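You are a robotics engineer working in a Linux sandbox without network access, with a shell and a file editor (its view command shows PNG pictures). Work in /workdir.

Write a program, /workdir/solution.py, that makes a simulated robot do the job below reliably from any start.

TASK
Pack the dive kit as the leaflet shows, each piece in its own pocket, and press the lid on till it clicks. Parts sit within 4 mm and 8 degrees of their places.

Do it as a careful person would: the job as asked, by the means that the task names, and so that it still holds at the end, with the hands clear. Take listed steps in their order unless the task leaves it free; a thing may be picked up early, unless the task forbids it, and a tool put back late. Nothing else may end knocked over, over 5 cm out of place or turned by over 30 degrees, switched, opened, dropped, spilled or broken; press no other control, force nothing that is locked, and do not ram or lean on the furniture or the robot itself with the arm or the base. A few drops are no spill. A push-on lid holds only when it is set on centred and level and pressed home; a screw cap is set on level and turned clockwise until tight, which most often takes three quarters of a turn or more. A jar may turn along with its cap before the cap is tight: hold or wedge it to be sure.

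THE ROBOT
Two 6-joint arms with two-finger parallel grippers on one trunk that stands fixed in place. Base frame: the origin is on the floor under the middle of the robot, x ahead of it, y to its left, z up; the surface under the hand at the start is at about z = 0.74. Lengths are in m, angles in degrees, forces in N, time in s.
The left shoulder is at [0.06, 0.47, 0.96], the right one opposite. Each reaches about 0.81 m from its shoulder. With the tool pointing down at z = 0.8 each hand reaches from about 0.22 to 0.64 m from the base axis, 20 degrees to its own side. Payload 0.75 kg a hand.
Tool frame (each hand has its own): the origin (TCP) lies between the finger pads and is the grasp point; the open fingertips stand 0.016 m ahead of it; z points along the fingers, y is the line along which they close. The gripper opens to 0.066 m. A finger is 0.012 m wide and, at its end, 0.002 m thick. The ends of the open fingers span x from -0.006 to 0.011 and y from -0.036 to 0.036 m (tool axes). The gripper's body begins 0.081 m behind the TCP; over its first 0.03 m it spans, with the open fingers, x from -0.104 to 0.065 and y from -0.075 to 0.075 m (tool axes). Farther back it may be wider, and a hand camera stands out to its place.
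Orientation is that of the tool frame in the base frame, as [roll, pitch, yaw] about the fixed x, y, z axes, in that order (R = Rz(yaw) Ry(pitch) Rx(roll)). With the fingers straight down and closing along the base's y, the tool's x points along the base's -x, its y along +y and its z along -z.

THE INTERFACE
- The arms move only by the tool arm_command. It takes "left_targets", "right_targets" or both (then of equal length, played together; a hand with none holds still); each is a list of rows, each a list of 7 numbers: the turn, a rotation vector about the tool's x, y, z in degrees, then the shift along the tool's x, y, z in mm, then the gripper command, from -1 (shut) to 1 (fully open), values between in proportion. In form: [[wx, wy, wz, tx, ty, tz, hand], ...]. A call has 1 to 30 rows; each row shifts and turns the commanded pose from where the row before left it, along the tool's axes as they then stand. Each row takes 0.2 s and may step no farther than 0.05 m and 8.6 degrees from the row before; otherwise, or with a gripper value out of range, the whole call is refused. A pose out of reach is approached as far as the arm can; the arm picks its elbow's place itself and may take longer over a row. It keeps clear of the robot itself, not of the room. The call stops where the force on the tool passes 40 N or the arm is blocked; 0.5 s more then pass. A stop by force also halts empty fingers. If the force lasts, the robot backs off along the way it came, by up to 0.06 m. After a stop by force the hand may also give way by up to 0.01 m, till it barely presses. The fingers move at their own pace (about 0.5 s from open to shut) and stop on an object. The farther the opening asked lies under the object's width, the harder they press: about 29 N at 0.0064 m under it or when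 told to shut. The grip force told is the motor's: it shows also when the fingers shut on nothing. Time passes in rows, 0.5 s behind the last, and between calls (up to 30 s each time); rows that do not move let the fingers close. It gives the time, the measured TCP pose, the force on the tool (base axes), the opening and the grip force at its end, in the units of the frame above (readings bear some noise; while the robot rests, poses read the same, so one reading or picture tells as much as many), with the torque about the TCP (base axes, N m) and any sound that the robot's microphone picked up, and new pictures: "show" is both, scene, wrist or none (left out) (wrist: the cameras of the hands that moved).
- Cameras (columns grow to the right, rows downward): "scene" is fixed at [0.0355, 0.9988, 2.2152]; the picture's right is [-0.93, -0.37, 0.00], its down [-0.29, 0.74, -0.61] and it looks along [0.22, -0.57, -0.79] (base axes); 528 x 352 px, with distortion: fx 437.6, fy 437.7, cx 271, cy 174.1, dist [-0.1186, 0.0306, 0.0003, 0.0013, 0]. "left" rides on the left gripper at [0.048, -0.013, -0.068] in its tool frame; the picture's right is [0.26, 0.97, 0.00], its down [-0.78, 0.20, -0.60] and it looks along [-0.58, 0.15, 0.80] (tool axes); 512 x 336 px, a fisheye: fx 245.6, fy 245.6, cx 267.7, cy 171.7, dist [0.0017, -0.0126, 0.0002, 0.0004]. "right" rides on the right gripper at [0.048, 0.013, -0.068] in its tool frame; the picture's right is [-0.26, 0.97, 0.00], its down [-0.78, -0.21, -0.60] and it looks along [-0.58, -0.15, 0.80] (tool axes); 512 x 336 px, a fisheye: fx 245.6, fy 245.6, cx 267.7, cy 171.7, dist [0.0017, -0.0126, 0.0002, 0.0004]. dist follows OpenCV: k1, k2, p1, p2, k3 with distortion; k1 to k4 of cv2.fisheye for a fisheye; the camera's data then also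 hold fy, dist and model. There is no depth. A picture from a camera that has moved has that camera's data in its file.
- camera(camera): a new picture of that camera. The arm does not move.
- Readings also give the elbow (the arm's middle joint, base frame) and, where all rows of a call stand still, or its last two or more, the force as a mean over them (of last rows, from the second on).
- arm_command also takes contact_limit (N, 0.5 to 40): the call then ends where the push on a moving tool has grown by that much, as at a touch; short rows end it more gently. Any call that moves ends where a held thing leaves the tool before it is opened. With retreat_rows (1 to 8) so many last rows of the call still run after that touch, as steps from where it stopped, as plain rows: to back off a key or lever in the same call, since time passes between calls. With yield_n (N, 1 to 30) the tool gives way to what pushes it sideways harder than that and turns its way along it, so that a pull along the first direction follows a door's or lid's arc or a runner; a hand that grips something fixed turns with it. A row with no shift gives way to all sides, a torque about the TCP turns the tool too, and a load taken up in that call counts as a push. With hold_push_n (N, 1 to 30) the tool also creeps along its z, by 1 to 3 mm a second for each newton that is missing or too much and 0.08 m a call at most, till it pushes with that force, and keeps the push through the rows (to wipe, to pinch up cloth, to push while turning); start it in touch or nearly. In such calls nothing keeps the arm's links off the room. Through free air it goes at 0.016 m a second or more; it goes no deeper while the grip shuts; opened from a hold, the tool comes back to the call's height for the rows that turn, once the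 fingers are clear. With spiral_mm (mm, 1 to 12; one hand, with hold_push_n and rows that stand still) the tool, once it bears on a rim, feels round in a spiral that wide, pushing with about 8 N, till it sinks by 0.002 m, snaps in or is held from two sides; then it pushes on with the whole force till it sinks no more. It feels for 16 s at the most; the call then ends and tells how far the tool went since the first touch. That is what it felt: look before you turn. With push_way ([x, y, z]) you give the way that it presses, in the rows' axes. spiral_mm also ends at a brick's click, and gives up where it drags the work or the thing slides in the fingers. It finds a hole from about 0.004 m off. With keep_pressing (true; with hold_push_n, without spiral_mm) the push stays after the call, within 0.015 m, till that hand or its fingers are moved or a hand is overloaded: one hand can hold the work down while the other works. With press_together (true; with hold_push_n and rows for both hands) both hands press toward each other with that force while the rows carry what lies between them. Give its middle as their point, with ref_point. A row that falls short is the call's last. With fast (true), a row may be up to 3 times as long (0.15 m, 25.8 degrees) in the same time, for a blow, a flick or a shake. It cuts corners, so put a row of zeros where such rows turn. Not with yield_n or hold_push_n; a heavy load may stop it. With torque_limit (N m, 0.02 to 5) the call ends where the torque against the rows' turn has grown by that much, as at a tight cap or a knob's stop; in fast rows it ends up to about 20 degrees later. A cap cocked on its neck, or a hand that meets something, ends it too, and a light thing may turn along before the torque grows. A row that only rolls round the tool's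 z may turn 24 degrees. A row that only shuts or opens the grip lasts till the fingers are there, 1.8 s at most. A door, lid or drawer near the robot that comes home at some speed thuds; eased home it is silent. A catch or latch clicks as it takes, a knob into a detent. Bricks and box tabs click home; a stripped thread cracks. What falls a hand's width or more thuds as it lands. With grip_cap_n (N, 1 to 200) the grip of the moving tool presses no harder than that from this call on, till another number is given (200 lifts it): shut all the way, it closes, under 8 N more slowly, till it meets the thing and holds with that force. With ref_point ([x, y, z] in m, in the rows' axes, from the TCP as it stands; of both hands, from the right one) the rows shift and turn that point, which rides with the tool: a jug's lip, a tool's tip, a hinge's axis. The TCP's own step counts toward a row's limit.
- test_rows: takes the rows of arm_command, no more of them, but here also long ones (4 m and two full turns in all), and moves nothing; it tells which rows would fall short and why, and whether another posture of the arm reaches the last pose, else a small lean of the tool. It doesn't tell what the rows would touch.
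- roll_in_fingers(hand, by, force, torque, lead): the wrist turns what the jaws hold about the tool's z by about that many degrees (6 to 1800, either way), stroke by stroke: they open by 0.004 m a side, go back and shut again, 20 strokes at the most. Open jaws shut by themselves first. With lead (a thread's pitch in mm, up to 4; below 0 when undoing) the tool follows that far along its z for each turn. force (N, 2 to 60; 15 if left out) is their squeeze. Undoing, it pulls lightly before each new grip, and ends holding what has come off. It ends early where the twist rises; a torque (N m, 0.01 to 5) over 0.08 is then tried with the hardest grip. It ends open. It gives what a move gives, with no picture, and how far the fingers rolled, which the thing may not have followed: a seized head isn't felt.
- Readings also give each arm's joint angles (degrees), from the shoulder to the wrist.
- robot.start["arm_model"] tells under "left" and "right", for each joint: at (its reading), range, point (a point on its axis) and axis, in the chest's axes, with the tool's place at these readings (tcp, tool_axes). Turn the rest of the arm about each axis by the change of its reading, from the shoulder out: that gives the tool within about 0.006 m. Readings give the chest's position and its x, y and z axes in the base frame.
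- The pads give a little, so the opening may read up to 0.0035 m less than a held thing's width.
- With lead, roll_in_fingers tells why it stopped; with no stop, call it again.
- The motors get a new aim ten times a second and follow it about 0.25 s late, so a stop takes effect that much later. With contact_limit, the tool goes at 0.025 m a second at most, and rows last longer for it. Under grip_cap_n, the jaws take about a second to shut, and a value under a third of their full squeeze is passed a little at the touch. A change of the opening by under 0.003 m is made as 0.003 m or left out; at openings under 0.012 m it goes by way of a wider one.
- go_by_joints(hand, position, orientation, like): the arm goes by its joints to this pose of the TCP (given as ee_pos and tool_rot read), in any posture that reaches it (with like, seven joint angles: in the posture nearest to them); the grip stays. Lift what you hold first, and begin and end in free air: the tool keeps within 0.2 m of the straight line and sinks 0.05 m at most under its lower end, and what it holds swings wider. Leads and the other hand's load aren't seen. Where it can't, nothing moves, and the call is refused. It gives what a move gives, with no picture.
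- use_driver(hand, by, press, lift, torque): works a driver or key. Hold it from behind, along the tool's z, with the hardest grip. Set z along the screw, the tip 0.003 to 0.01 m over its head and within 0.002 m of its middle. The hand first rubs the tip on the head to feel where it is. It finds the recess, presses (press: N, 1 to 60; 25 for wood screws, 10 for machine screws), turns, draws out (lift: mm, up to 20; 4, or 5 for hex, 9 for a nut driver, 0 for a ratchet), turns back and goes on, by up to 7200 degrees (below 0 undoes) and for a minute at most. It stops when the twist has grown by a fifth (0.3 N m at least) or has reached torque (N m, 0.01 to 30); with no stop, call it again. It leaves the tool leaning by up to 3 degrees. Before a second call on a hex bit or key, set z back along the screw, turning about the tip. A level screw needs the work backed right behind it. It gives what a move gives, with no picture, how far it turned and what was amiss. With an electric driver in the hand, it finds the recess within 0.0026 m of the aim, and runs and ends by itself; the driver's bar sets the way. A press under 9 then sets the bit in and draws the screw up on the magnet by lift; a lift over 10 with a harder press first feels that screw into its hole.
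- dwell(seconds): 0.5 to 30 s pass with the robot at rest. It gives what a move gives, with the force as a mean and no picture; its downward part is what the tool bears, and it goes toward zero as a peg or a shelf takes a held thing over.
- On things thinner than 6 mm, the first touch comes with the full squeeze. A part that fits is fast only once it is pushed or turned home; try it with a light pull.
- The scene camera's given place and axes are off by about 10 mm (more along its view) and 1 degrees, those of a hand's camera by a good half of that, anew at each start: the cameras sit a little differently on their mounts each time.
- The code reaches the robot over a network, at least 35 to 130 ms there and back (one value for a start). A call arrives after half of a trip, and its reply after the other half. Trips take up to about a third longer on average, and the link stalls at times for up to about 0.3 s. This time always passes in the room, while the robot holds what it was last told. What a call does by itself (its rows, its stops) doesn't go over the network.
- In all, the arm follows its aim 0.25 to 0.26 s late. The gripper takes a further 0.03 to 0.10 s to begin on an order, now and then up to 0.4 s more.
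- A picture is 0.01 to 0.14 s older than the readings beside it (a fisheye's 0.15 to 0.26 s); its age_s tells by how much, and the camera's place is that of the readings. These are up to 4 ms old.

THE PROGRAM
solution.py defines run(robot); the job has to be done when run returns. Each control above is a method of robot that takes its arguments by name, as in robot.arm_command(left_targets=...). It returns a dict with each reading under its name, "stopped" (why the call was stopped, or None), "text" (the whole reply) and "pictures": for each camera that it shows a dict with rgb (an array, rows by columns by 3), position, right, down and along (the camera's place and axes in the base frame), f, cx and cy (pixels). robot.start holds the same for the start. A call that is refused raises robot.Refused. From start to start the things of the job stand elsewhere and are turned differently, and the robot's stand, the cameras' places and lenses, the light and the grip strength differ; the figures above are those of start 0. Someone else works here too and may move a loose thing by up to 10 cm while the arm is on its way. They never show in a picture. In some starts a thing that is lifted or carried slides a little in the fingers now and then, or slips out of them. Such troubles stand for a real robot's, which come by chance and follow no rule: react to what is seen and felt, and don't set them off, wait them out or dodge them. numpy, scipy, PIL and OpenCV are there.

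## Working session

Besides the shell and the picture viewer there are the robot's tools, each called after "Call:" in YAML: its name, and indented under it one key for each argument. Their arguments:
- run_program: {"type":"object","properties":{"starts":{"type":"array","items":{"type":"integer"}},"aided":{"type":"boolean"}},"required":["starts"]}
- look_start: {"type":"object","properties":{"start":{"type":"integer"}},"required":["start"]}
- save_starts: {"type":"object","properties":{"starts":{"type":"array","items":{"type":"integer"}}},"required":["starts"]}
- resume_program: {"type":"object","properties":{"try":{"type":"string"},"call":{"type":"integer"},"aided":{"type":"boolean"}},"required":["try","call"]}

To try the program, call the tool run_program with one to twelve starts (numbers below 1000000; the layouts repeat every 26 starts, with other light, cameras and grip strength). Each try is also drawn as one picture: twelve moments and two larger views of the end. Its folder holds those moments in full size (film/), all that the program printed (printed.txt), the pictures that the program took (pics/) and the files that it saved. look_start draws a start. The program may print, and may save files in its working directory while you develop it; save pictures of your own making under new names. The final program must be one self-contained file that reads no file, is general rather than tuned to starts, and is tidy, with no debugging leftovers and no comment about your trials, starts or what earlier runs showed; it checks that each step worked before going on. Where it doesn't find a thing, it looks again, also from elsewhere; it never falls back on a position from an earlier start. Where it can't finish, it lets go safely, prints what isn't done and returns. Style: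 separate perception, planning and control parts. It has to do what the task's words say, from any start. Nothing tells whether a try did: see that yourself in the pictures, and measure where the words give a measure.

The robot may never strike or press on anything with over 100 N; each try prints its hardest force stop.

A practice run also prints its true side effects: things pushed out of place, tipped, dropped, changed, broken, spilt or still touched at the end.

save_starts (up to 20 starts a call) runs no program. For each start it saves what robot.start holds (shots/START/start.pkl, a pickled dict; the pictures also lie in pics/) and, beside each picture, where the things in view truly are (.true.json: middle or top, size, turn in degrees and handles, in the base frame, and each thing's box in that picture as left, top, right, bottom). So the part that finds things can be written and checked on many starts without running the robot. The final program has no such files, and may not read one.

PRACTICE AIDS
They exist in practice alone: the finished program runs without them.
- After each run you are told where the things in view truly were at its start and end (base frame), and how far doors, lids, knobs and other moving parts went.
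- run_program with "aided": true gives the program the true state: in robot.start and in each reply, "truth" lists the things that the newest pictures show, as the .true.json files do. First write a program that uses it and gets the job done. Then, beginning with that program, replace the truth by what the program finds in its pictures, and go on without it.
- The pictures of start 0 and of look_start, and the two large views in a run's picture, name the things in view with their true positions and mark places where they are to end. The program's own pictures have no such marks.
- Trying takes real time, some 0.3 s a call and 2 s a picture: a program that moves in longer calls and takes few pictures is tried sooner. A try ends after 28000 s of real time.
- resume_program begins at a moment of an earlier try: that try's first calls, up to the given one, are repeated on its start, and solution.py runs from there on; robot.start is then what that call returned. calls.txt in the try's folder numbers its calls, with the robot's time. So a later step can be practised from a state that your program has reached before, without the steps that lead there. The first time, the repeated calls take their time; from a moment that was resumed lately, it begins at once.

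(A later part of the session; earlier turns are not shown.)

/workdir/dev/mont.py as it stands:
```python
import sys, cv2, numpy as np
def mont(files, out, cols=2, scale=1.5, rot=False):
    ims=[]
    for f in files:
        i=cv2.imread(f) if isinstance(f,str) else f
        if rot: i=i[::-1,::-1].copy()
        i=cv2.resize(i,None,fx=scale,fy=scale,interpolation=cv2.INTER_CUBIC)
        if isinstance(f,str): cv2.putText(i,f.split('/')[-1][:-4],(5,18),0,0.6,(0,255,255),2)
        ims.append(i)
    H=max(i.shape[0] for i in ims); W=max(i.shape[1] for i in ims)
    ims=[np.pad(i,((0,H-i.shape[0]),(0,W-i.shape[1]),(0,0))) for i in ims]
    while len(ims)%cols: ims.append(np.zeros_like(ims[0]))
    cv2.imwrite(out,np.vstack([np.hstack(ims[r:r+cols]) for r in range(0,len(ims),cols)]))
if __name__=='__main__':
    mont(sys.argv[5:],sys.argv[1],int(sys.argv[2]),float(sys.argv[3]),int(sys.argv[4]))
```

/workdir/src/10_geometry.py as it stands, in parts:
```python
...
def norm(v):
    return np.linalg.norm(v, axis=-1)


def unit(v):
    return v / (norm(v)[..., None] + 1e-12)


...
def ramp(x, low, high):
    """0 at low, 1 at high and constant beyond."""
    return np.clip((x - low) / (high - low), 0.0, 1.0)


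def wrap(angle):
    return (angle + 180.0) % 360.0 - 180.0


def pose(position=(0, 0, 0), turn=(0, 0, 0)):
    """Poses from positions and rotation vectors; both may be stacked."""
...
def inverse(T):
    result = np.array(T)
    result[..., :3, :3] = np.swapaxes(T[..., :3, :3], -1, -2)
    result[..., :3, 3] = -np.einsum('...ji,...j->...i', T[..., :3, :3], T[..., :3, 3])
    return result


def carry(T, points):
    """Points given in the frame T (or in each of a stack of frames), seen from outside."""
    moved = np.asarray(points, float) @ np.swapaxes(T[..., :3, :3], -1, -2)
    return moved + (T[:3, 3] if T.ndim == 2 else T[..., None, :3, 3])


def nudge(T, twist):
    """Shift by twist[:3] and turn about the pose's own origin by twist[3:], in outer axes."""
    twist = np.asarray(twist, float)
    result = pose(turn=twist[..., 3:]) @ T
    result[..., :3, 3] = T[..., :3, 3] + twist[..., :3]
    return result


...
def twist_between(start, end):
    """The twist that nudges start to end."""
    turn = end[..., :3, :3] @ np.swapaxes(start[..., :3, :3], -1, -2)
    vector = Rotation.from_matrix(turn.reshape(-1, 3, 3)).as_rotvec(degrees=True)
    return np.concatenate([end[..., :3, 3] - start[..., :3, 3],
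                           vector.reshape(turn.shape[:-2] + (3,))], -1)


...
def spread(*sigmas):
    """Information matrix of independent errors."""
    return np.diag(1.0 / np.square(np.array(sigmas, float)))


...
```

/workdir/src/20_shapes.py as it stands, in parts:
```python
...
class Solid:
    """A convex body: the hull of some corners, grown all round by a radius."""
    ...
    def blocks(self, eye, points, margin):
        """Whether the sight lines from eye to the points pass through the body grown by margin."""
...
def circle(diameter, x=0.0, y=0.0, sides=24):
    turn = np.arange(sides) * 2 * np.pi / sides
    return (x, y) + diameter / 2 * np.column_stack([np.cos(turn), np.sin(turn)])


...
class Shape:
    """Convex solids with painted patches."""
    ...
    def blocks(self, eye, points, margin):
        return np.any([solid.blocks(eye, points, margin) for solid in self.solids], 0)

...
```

View /workdir/view/a.png

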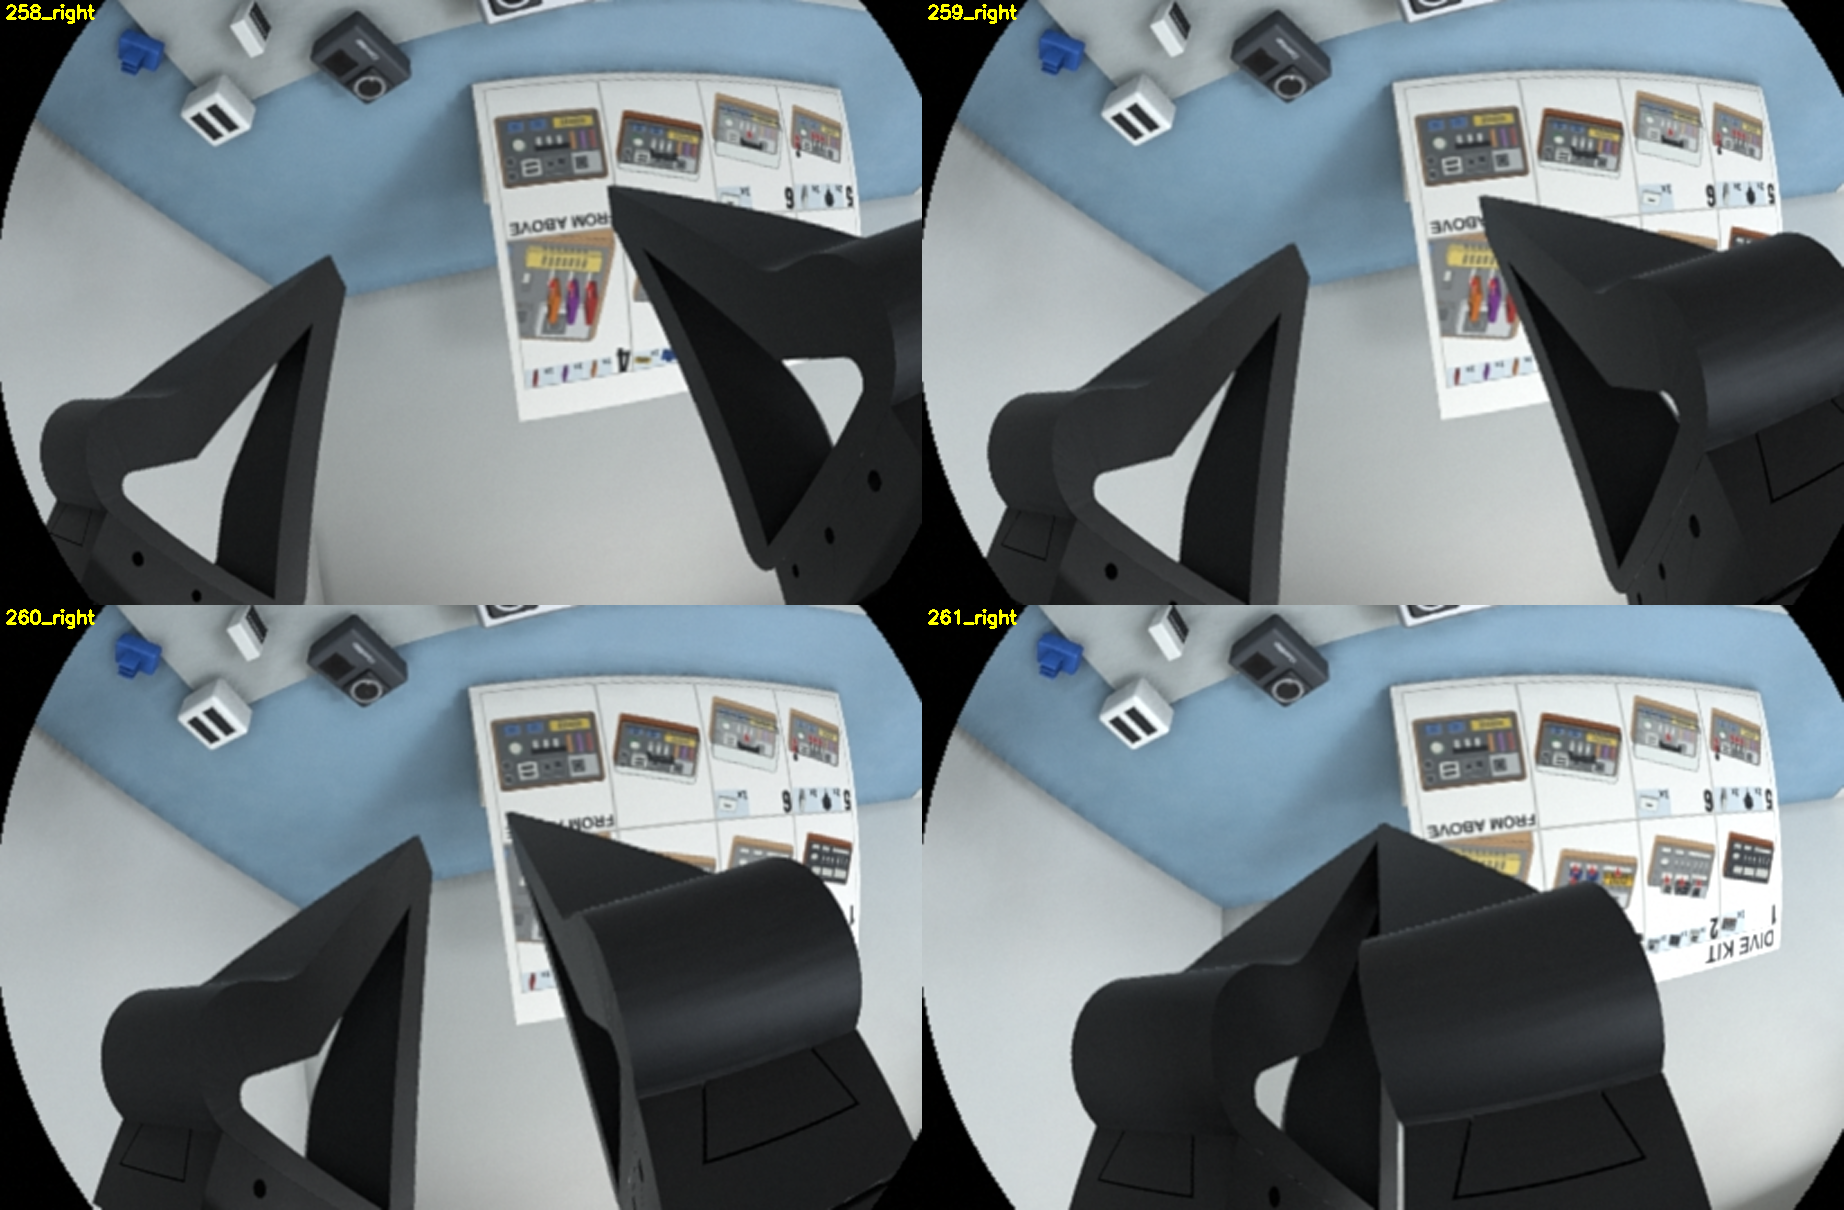

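```bash
cd /workdir && cat > src/30_vision.py <<'E'


# ======================================================================
# Perception: pictures and the fitting of shapes to their edges
# ======================================================================

HUES = {YELLOW: (48, 16), GREEN: (148, 28), BLUE: (220, 18), RED: (357, 12),
        PURPLE: (280, 28), ORANGE: (27, 12)}


def tone_match(colour, tone):
    """How well colours, relative to the grey of the work board, fit a tone: 0 to 1."""
    high, low = colour.max(-1), colour.min(-1)
    saturation = (high - low) / (high + 0.08)
    if tone == DARK:
        return ramp(high, 0.72, 0.5) * ramp(high - low, 0.3, 0.18)
    if tone == WHITE:
        return ramp(low, 0.5, 0.85) * ramp(saturation, 0.26, 0.16)
    if tone == SILVER:
        return ramp(low, 0.35, 0.6) * ramp(saturation, 0.3, 0.2)
    if tone == ANY:
        return np.full(high.shape, 0.5)
    red, green, blue = np.moveaxis(colour, -1, 0)
    hue = np.degrees(np.arctan2(np.sqrt(3) * (green - blue), 2 * red - green - blue))
    centre, width = HUES[tone]
    vivid = ramp(saturation, 0.42, 0.55) if tone == BLUE else ramp(saturation, 0.25, 0.45)
    return ramp(np.abs(wrap(hue - centre)), 1.4 * width, 0.8 * width) * vivid


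def tones_match(colour, tones):
    """tone_match with one tone for each row of colours."""
    result = np.empty(colour.shape[:-1])
    for tone in np.unique(tones):
        result[tones == tone] = tone_match(colour[tones == tone], tone)
    return result


class Lens:
    """A hand camera's fisheye projection."""

    def __init__(self, picture):
        self.focal = np.array([picture['f'], picture['fy']])
        self.centre = np.array([picture['cx'], picture['cy']])
        self.distortion = np.array(picture['dist'])
        height, width = picture['rgb'].shape[:2]
        self.size = np.array([width, height])
        self.grid = self.rays(np.dstack(np.meshgrid(np.arange(width), np.arange(height))))
        lit = (picture['rgb'].max(2) > 8).astype(np.uint8)
        radius = norm(self.grid[..., :2])
        rim = np.quantile(radius[lit > 0], 0.997)
        self.field = cv2.erode((radius < rim).astype(np.uint8), np.ones((7, 7)), borderValue=0) > 0

    def stretch(self, angle):
        return 1 + np.polyval(np.append(self.distortion[::-1], 0), angle * angle)

    def pixels(self, points):
        side = norm(points[..., :2]) + 1e-9
        angle = np.arctan2(side, points[..., 2])
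        scale = angle * self.stretch(angle) / side
        return self.centre + self.focal * points[..., :2] * scale[..., None]

    def rays(self, pixels):
        flat = (pixels - self.centre) / self.focal
        bent = angle = norm(flat) + 1e-9
        for _ in range(6):
            angle = bent / self.stretch(angle)
        return np.concatenate([flat * (np.sin(angle) / bent)[..., None],
                               np.cos(angle)[..., None]], -1)

    def cover(self, shape, placed, margin):
        """The pixels that a shape, at a pose in the camera's frame, covers."""
        covered = np.zeros(self.size[::-1], np.uint8)
        into_shape = inverse(placed)
        far = carry(into_shape, self.grid[1::3, 1::3].reshape(-1, 3) * 1000.0)
        coarse = shape.blocks(into_shape[:3, 3], far, 0.0).reshape(self.grid[1::3, 1::3].shape[:2])
        coarse = np.kron(coarse, np.ones((3, 3), np.uint8))[:self.size[1], :self.size[0]]
        covered[:coarse.shape[0], :coarse.shape[1]] = coarse
        return cv2.dilate(covered, cv2.getStructuringElement(cv2.MORPH_ELLIPSE, (2 * margin + 1,) * 2)) > 0


class View:
    """One picture with the camera's pose, the joint readings and the usable pixels."""

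    def __init__(self, rgb, lens, camera, clear, joints=None):
        self.lens, self.camera, self.joints = lens, camera, joints
        self.clear = clear & lens.field
        self.rgb = rgb
        self.grey = self.neutral_grey()

    def neutral_grey(self):
        """The commonest pale, unsaturated colour, as a reference for exposure and colour cast."""
        colours = self.rgb[::3, ::3][self.clear[::3, ::3]].astype(np.float32)
        high = colours.max(1)
        pale = (high - colours.min(1) < 0.17 * high) & (high > 0.6 * np.quantile(high, 0.8))
        return np.median(colours[pale] if pale.sum() > 300 else colours, 0) + 1.0

    @property
    def colour(self):
        return self.rgb.astype(np.float32) / self.grey

    def pixels(self, points):
        return self.lens.pixels(carry(inverse(self.camera), points))

    def usable(self, pixels):
        column, row = np.moveaxis(np.clip(pixels.round().astype(int), 0, self.lens.size - 1), -1, 0)
        return self.clear[row, column]

    def sample(self, pixels):
        grid = np.atleast_2d(pixels).astype(np.float32).reshape(len(pixels), -1, 2)
        values = cv2.remap(self.colour, grid, None, cv2.INTER_LINEAR)
        return values.reshape(pixels.shape[:-1] + (3,))

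    def on_level(self, pixels, height):
        rays = self.lens.rays(pixels) @ self.camera[:3, :3].T
        eye = self.camera[:3, 3]
        return eye + rays * ((height - eye[2]) / np.minimum(rays[..., 2], -1e-3))[..., None]


def visible_contour(view, shape, placed, others=()):
    """The shape's contour in a view, without what the others (shape and pose) hide."""
    eye = view.camera[:3, 3]
    contour = shape.contour(carry(inverse(placed), eye))
    points = carry(placed, contour.point)
    keep = view.usable(view.pixels(points))
    for other, other_pose in others:
        into_other = inverse(other_pose)
        other_eye = carry(into_other, eye)
        aside = norm(np.cross(unit(points - eye), other_pose[:3, 3] - eye))
        near = keep & (aside < other.extent + 2)
        if near.any():
            keep[near] = ~other.blocks(other_eye, carry(into_other, points[near]), 0.0)
    return contour[keep]


@dataclass
class Matches:
    """Contour points, each with the plane through the camera in which its edge was seen."""
    point: np.ndarray
    plane: np.ndarray
    weight: np.ndarray
    certain: np.ndarray
    expected: int

    def residuals(self, view, placed):
        """Distances from the seen edges in pixels, and their change with a nudge of the pose."""
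        points = carry(placed, self.point)
        sight = points - view.camera[:3, 3]
        slope = self.plane @ view.camera[:3, :3].T * (view.lens.focal[0] / norm(sight))[:, None]
        turning = np.radians(np.cross(points - placed[:3, 3], slope))
        return dot(sight, slope), np.hstack([slope, turning])


def match_edges(view, shape, placed, reach, others=()):
    """Look for each contour point's edge within reach pixels across it."""
    contour = visible_contour(view, shape, placed, others)
    if reach > 3:
        contour = contour[contour.certain]
    if not len(contour.point):
        return Matches(contour.point, contour.point, np.zeros(0), contour.certain, 0)
    seen_from = inverse(view.camera) @ placed
    points = carry(seen_from, contour.point)
    pixel_size = norm(points)[:, None] / view.lens.focal[0]
    outward = contour.outward @ seen_from[:3, :3].T * pixel_size
    tangent = contour.tangent @ seen_from[:3, :3].T * pixel_size
    centre = view.lens.pixels(points)
    across = view.lens.pixels(points + outward) - centre
    along = unit(view.lens.pixels(points + tangent) - centre)
    steps = np.arange(-reach - 1.5, reach + 1.51, 0.5)
    line = centre[:, None] + across[:, None] * steps[:, None]
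    profile = view.sample(line[:, :, None] + along[:, None, None] * np.arange(-1, 2)[:, None]).mean(2)
    contrast = norm(profile[:, 2:] - profile[:, :-2])
    peak, before, after = contrast[:, 2:-2], contrast[:, 1:-3], contrast[:, 3:-1]
    fitting = tones_match(profile, contour.tone)
    toned = fitting[:, :-6] * (1 - 0.6 * fitting[:, 6:])
    toned[~contour.certain | (contour.tone == ANY)] = 0.5
    strength = ramp(peak, 0.02, 0.2) ** 0.5 * (0.1 + toned) * ((peak >= before) & (peak > after))
    strength *= view.usable(line[:, 3:-3])
    best = (strength * np.exp(-(steps[3:-3] / reach) ** 2)).argmax(1)
    peak, before, after, strength = (values[np.arange(len(best)), best]
                                     for values in (peak, before, after, strength))
    offset = steps[3:-3][best] + 0.25 * (before - after) / np.minimum(before - 2 * peak + after, -1e-6)
    plane = unit(np.cross(tangent, points + outward * offset[:, None]))
    found = strength > 0.1
    weight = ramp(strength, 0.0, 0.5) * np.where(contour.certain, 1.0, 0.4)
    return Matches(contour.point[found], plane[found], weight[found], contour.certain[found],
                   int(contour.certain.sum()))


@dataclass
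class Fit:
    pose: np.ndarray
    information: np.ndarray     # what the pictures alone tell about a nudge of the pose
    agreeing: float             # contour points that lie on a fitting edge
    expected: int

    @property
    def quality(self):
        return self.agreeing / (self.expected + 4.0)


LOOSE = spread(15, 15, 15, 15, 15, 15)
EDGE_NOISE = 1.0


def fit_shape(shape, guess, views, reaches=(8, 5, 3, 2, 2), prior=LOOSE, others=(), anchor=None):
    """Move a shape until its contours lie on the edges in the views; prior ties it to anchor."""
    placed, anchor = guess, guess if anchor is None else anchor
    for reach in reaches:
        matches = [match_edges(view, shape, placed, reach, others) for view in views]
        weight = np.concatenate([match.weight for match in matches])
        for scale in (0.6 * reach, 0.4 * reach, 0.25 * reach):
            residual, slope = map(np.concatenate, zip(*(
                match.residuals(view, placed) for match, view in zip(matches, views))))
            trusted = slope.T * (weight / (1 + (residual / scale) ** 2) / EDGE_NOISE ** 2)
            information = trusted @ slope
            step = -np.linalg.solve(information + prior,
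                                    trusted @ residual + prior @ twist_between(anchor, placed))
            placed = nudge(placed, step)
    close = ramp(np.abs(residual + slope @ step), 1.3, 0.7) * ramp(weight, 0.2, 0.5)
    certain = np.concatenate([match.certain for match in matches])
    return Fit(placed, information, close[certain].sum(), sum(match.expected for match in matches))
E
cat > dev/lib.py <<'E'
"""dev helper: exec all src modules into this namespace"""
import glob, pickle, sys, os, time
for _f in sorted(glob.glob('/workdir/src/*.py')):
    exec(compile(open(_f).read(), _f, 'exec'), globals())
np.set_printoptions(suppress=True, precision=2, linewidth=170)
sys.path.insert(0,'/workdir/dev')
from mont import mont
def read_pose(r,h):
    T=pose(np.array(r[h+'_ee_pos'])*1000); T[:3,:3]=Rotation.from_euler('xyz',r[h+'_tool_rot'],degrees=True).as_matrix(); return T
def pic_pose(p):
    T=pose(np.array(p['position'])*1000); T[:3,:3]=Rotation.from_matrix(np.array([p['right'],p['down'],p['along']]).T).as_matrix(); return T
NOM={'right':pose((47.8,12.7,-68.3)),'left':pose((47.8,-12.7,-68.3))}
NOM['right'][:3,:3]=Rotation.from_matrix([[-.2563,-.7758,-.5766],[.9666,-.2057,-.1528],[0,-.5965,.8026]]).as_matrix()
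NOM['left'][:3,:3]=Rotation.from_matrix([[.2559,-.7757,-.5769],[.9667,.2055,.1525],[0,-.5967,.8024]]).as_matrix()
def draw(view,items,sc=2,crop=None,others=(),reach=2):
    """items: (shape,pose). green = matched, red = not"""
    im=view.rgb[...,::-1].copy(); im[~view.clear]=im[~view.clear]*0.7+[30,0,30]
    im=cv2.resize(im,None,fx=sc,fy=sc,interpolation=cv2.INTER_CUBIC); U=[]
    for sh,P in items:
        c=visible_contour(view,sh,P,others); m=match_edges(view,sh,P,reach,others); r=m.residuals(view,P)[0]
        good={tuple(p.round(3)) for p,e,w in zip(m.point,r,m.weight) if abs(e)<1 and w>0.15}
        for p,u,ce in zip(c.point,view.pixels(carry(P,c.point)),c.certain):
            U.append(u); cv2.circle(im,tuple((((u+0.5)*sc-0.5)*8).round().astype(int)),6,((0,255,0) if ce else (255,255,0)) if tuple(p.round(3)) in good else ((0,0,255) if ce else (255,0,255)),-1,cv2.LINE_AA,3)
    if crop:
        cc=(np.min(U,0)+np.max(U,0))/2 if U else np.array([256,168]); im=cv2.getRectSubPix(im,(int(crop*sc),int(crop*sc)),tuple((cc*sc).round().astype(float)))
    return im
def shape_residual(view,shape,P,rays,others=()):
    """signed px distance of measured rays (camera frame; with tangent sign) from the nearest model contour"""
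    c=shape.contour(carry(inverse(P),view.camera[:3,3])); S=inverse(view.camera)@P
    d=unit(carry(S,c.point)); o=c.outward@S[:3,:3].T
    k=(rays[0]@d.T-2e-4*(1-np.abs(rays[1]@o.T))).argmax(1)
    return dot(rays[0]-d[k],o[k])*view.lens.focal[0]
def measured_rays(view,shape,P,reach,others=(),minw=0.15):
    m=match_edges(view,shape,P,reach,others); d=unit(carry(inverse(view.camera)@P,m.point)); k=m.weight>minw
    return (unit(d-m.plane*dot(d,m.plane)[:,None])[k],m.plane[k],m.weight[k])
E
cat > dev/fing1.py <<'E'
import sys; sys.path.insert(0,'dev')
from lib import *
st=pickle.load(open('shots/0/start.pkl','rb')); lens=Lens(st['pictures']['right']); ALL=np.ones((336,512),bool)
def wedge(p,top=-32):
    x0,x1,y0,y1,xa,xb,ya,yb=p; k=(16-top)/56
    return np.vstack([[(x,y,16) for x in (x0,x1) for y in (y0,y1)],[(x,y,top) for x in (x0+(xa-x0)*k,x1+(xb-x1)*k) for y in (y0+(ya-y0)*k,y1+(yb-y1)*k)]])
def fingers(p,w):
    sh=Shape([Solid((wedge(p)+[0,w/2,0])*[1,s,1],DARK) for s in (1,-1)],step=1.2)
    e=sh.edges; e.crisp[:]=False; sh.edges=e[e.point[:,2]>-14]; return sh
G=[]
for s in (0,4,9):
    log=pickle.load(open(f'runs/005_start{s}/log.pkl','rb'))
    for h in ('left','right'):
        L=[l[2] for l in log[1:] if h in l[2].get('pictures',{})]
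        G.append((s,h,[(View(l['pictures'][h]['rgb'],lens,np.eye(4),ALL),l[h+'_gripper_width']*1000) for l in L[:5]]))
p=np.array([-0.5,5.5,0,2,-19,21,6,24.])
M=[inverse(NOM[h]) for s,h,_ in G]
def fit_mount(p,L,T,reaches):
    # tool pose in camera frame, from several openings
    A=T
    for reach in reaches:
        ms=[(v,match_edges(v,fingers(p,w),T,reach)) for v,w in L]
        for sc in (0.6,0.4,0.25):
            r,J=map(np.concatenate,zip(*[m.residuals(v,T) for v,m in ms])); w=np.concatenate([m.weight for v,m in ms])/(1+(r/(sc*reach))**2)
            pr=spread(5,5,5,1,1,1); T=nudge(T,-np.linalg.solve((J.T*w)@J+pr,(J.T*w)@r+pr@twist_between(A,T)))
    return T,np.median(np.abs(r))
for it in range(4):
    out=[fit_mount(p,L,T,(30,20,12,8,5) if it==0 else (8,5,3)) for (s,h,L),T in zip(G,M)]; M=[o[0] for o in out]; print([round(o[1],2) for o in out])
    R=[[measured_rays(v,fingers(p,w),T,6 if it<2 else 3) for v,w in L] for (s,h,L),T in zip(G,M)]
    def res(x):
        o=[]; F={}
        for i,((s,h,L),T) in enumerate(zip(G,M)):
            T=nudge(T,x[8+6*i:14+6*i])
            for (v,w),r in zip(L,R[i]):
                key=(round(w,1),)+tuple(x[:8])
                if key not in CACHE: CACHE[key]=fingers(x[:8],w)
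                o.append(shape_residual(v,CACHE[key],T,r))
            o.append(twist_between(NOM[h],inverse(T))/[4,4,4,.4,.4,.4])
        return np.r_[np.concatenate(o),(x[2]-0)*0.3,(x[0]+x[1]-5)*0.5]
    CACHE={}
    r=least_squares(res,np.r_[p,np.zeros(36)],loss='soft_l1',f_scale=0.5,diff_step=None,x_scale=1,max_nfev=8,jac=lambda x:np.array([(res(x+d*0.01)-f0)/0.01 for f0 in [res(x)] for d in np.eye(len(x))]).T)
    p=r.x[:8]; M=[nudge(T,r.x[8+6*i:14+6*i]) for i,T in enumerate(M)]; print(p,np.median(np.abs(r.fun)))
for (s,h,L),T in zip(G,M): print(s,h,twist_between(NOM[h],inverse(T)),[round(w,1) for v,w in L])
pickle.dump((p,M),open('dev/fing.pkl','wb'))
mont([draw(v,[(fingers(p,w),M[1])],2)[100:560] for v,w in G[1][2][:4]],'view/a.png',2,0.9)
E
time python dev/fing1.py
```

```text
[np.float64(0.78), np.float64(0.76), np.float64(0.82), np.float64(0.81), np.float64(0.7), np.float64(0.78)]
[ -2.23   7.76  -0.17   0.8  -19.21  20.91   4.49  23.83] 0.1964662307810211
[np.float64(0.17), np.float64(0.16), np.float64(0.24), np.float64(0.22), np.float64(0.19), np.float64(0.23)]
[ -2.66   7.35  -0.17   0.73 -20.7   19.63   4.59  23.92] 0.1940731666483814
[np.float64(0.17), np.float64(0.15), np.float64(0.24), np.float64(0.2), np.float64(0.18), np.float64(0.23)]
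[ -2.67   7.35  -0.15   0.74 -20.56  19.69   4.54  23.81] 0.18815003619629445
[np.float64(0.17), np.float64(0.15), np.float64(0.24), np.float64(0.2), np.float64(0.18), np.float64(0.23)]
[ -2.67   7.35  -0.15   0.74 -20.59  19.68   4.56  23.82] 0.18638229280122443
0 left [ 1.69 -0.93 -5.06 -0.37 -0.41  0.12] [66.0, 43.1, 20.1, 0.0, 65.7]
0 right [-1.25  1.83 -4.31 -0.45 -0.53  0.12] [66.0, 43.1, 20.1, 0.0, 65.7]
4 left [ 4.76  1.81  0.81 -0.1  -0.16 -0.45] [66.0, 43.0, 20.0, 0.0, 65.6]
4 right [ 4.39  2.96 -1.57 -0.51 -0.5   0.17] [66.0, 43.0, 20.0, 0.0, 65.6]
9 left [-0.2  -3.44 -0.6  -0.27 -0.21 -0.23] [66.0, 43.0, 20.0, 0.0, 66.0]
9 right [-1.51 -2.35  6.33  0.17  0.07  0.77] [66.0, 43.0, 20.0, 0.0, 65.8]
real	0m16.792s
user	0m18.681s
sys	0m0.124s
```

View /workdir/view/a.png

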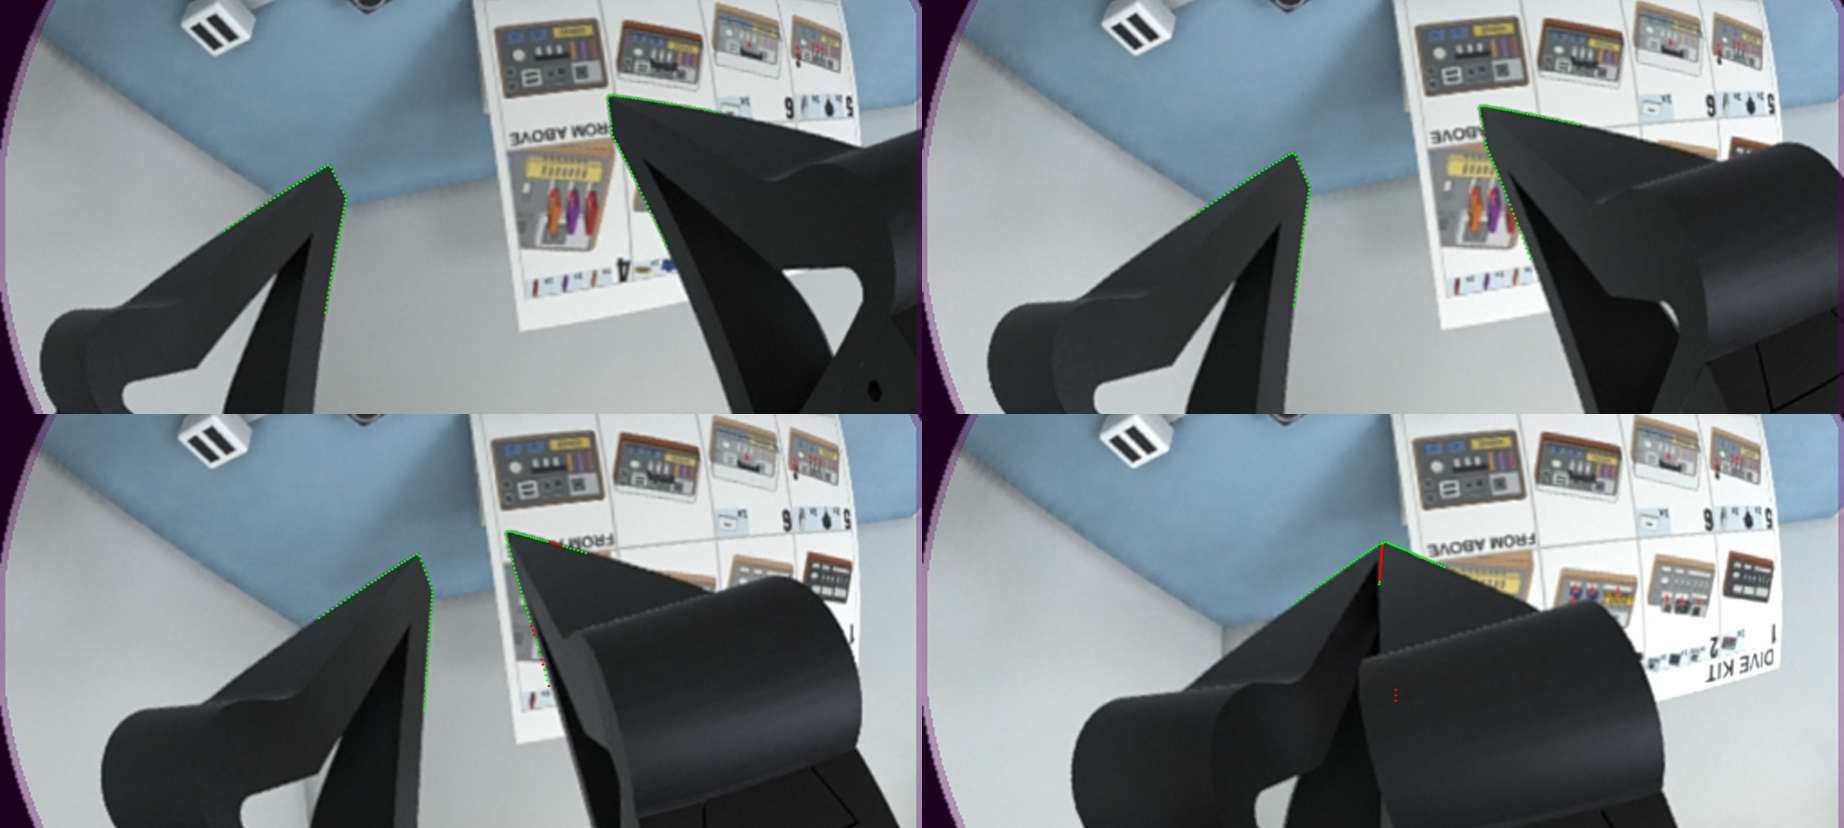

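```bash
cd /workdir && cat > dev/fing2.py <<'E'
import sys; sys.path.insert(0,'dev')
from lib import *
st=pickle.load(open('shots/0/start.pkl','rb')); lens=Lens(st['pictures']['right'])
p,M=pickle.load(open('dev/fing.pkl','rb')); D=[]
i=0
for s in (0,4,9):
    log=pickle.load(open(f'runs/005_start{s}/log.pkl','rb'))
    for h in ('left','right'):
        L=[l[2] for l in log[1:] if h in l[2].get('pictures',{})]
        for k in range(4):
            g=L[k]['pictures'][h]['rgb'].max(2); m=cv2.morphologyEx((g<105).astype(np.uint8),cv2.MORPH_OPEN,np.ones((5,5)))
            n,lab=cv2.connectedComponents(m); m=np.isin(lab,[l for l in np.unique(lab[-10]) if l>0])
            ok=lens.field[::5,::5]; I=inverse(M[i])
            if s!=4: D.append((I[:3,3],carry(I,lens.grid[::5,::5][ok]*1000),m[::5,::5][ok],L[k][h+'_gripper_width']*500,L[k]['pictures'][h]['rgb'],M[i]))
        i+=1
def solids(x):
    x0,x1,y0,y1,xa,xb,ya,yb=p; top=x[0]; k=(16-top)/56; k2=(16-x[1])/56
    w=np.vstack([[(a,y,16) for a in (x0,x1) for y in (y0,y1)],[(a,y0+(ya-y0)*k,top) for a in (x0+(xa-x0)*k,x1+(xb-x1)*k)],[(a,y1+(yb-y1)*k2,x[1]) for a in (x0+(xa-x0)*k2,x1+(xb-x1)*k2)]])
    c=circle(2*x[2],x[3],x[4],12); ring=np.vstack([np.c_[c[:,0],np.full(12,y),c[:,1]] for y in x[5:7]])
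    base=[(a,b,c) for a in (-25,x[7]) for b,c in ((x[8],x[9]),(x[10],x[11]),(x[12],-85),(x[13],-85))]
    return [Solid(w),Solid(ring),Solid(base)]
def pred(S,d):
    e,far,m,hw=d[:4]; o=False
    for sg in (1,-1):
        f=np.array([1,sg,1]); o=o|np.any([s.blocks(e*f-[0,hw,0],far*f-[0,hw,0],0) for s in S],0)
    return o
def loss(x):
    S=solids(x); t=0
    for d in D: o=pred(S,d); t+=6*(d[2]&~o).sum()+(o&~d[2]).sum()
    return t
x=np.array([-55,-35,11,18,-45,12,32,25,7,-55,32,-55,7,32.]); b=loss(x); rng=np.random.default_rng(0); t=time.time()
while time.time()-t<150:
    sg=3*(1-(time.time()-t)/160); y=x+rng.normal(0,sg,len(x))*(rng.random(len(x))<0.25); l=loss(y)
    if l<b: x,b=y,l
print(b,x); S=solids(x); [print(s.corners.round(1).tolist()) for s in (S[0],S[2])]
ims=[]
for d in D[4:8]:
    sh=Shape([Solid((s.corners+[0,d[3],0])*[1,sg,1]) for s in S for sg in (1,-1)]); t=time.time(); m=lens.cover(sh,d[5],3); print(time.time()-t)
    im=d[4][...,::-1].copy(); im[m]=im[m]*0.7+[60,0,60]; ims.append(im)
mont(ims,'view/a.png',2,1.2)
E
time python dev/fing2.py
```

```text
5577 [-90.39 -37.02  10.27  16.94 -49.44  18.11  25.49  18.53  12.31 -53.77  26.76 -51.01   5.88  25.58]
[[-2.7, -0.2, 16.0], [-2.7, 0.7, 16.0], [7.3, -0.2, 16.0], [7.3, 0.7, 16.0], [-36.7, 8.8, -90.4], [30.8, 8.8, -90.4], [-19.6, 22.6, -37.0], [19.0, 22.6, -37.0]]
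[[-25.0, 12.3, -53.8], [-25.0, 26.8, -51.0], [-25.0, 5.9, -85.0], [-25.0, 25.6, -85.0], [18.5, 12.3, -53.8], [18.5, 26.8, -51.0], [18.5, 5.9, -85.0], [18.5, 25.6, -85.0]]
0.021702289581298828
0.016077518463134766
0.015875816345214844
0.015703678131103516
real	2m30.996s
user	2m31.177s
sys	0m0.160s
```

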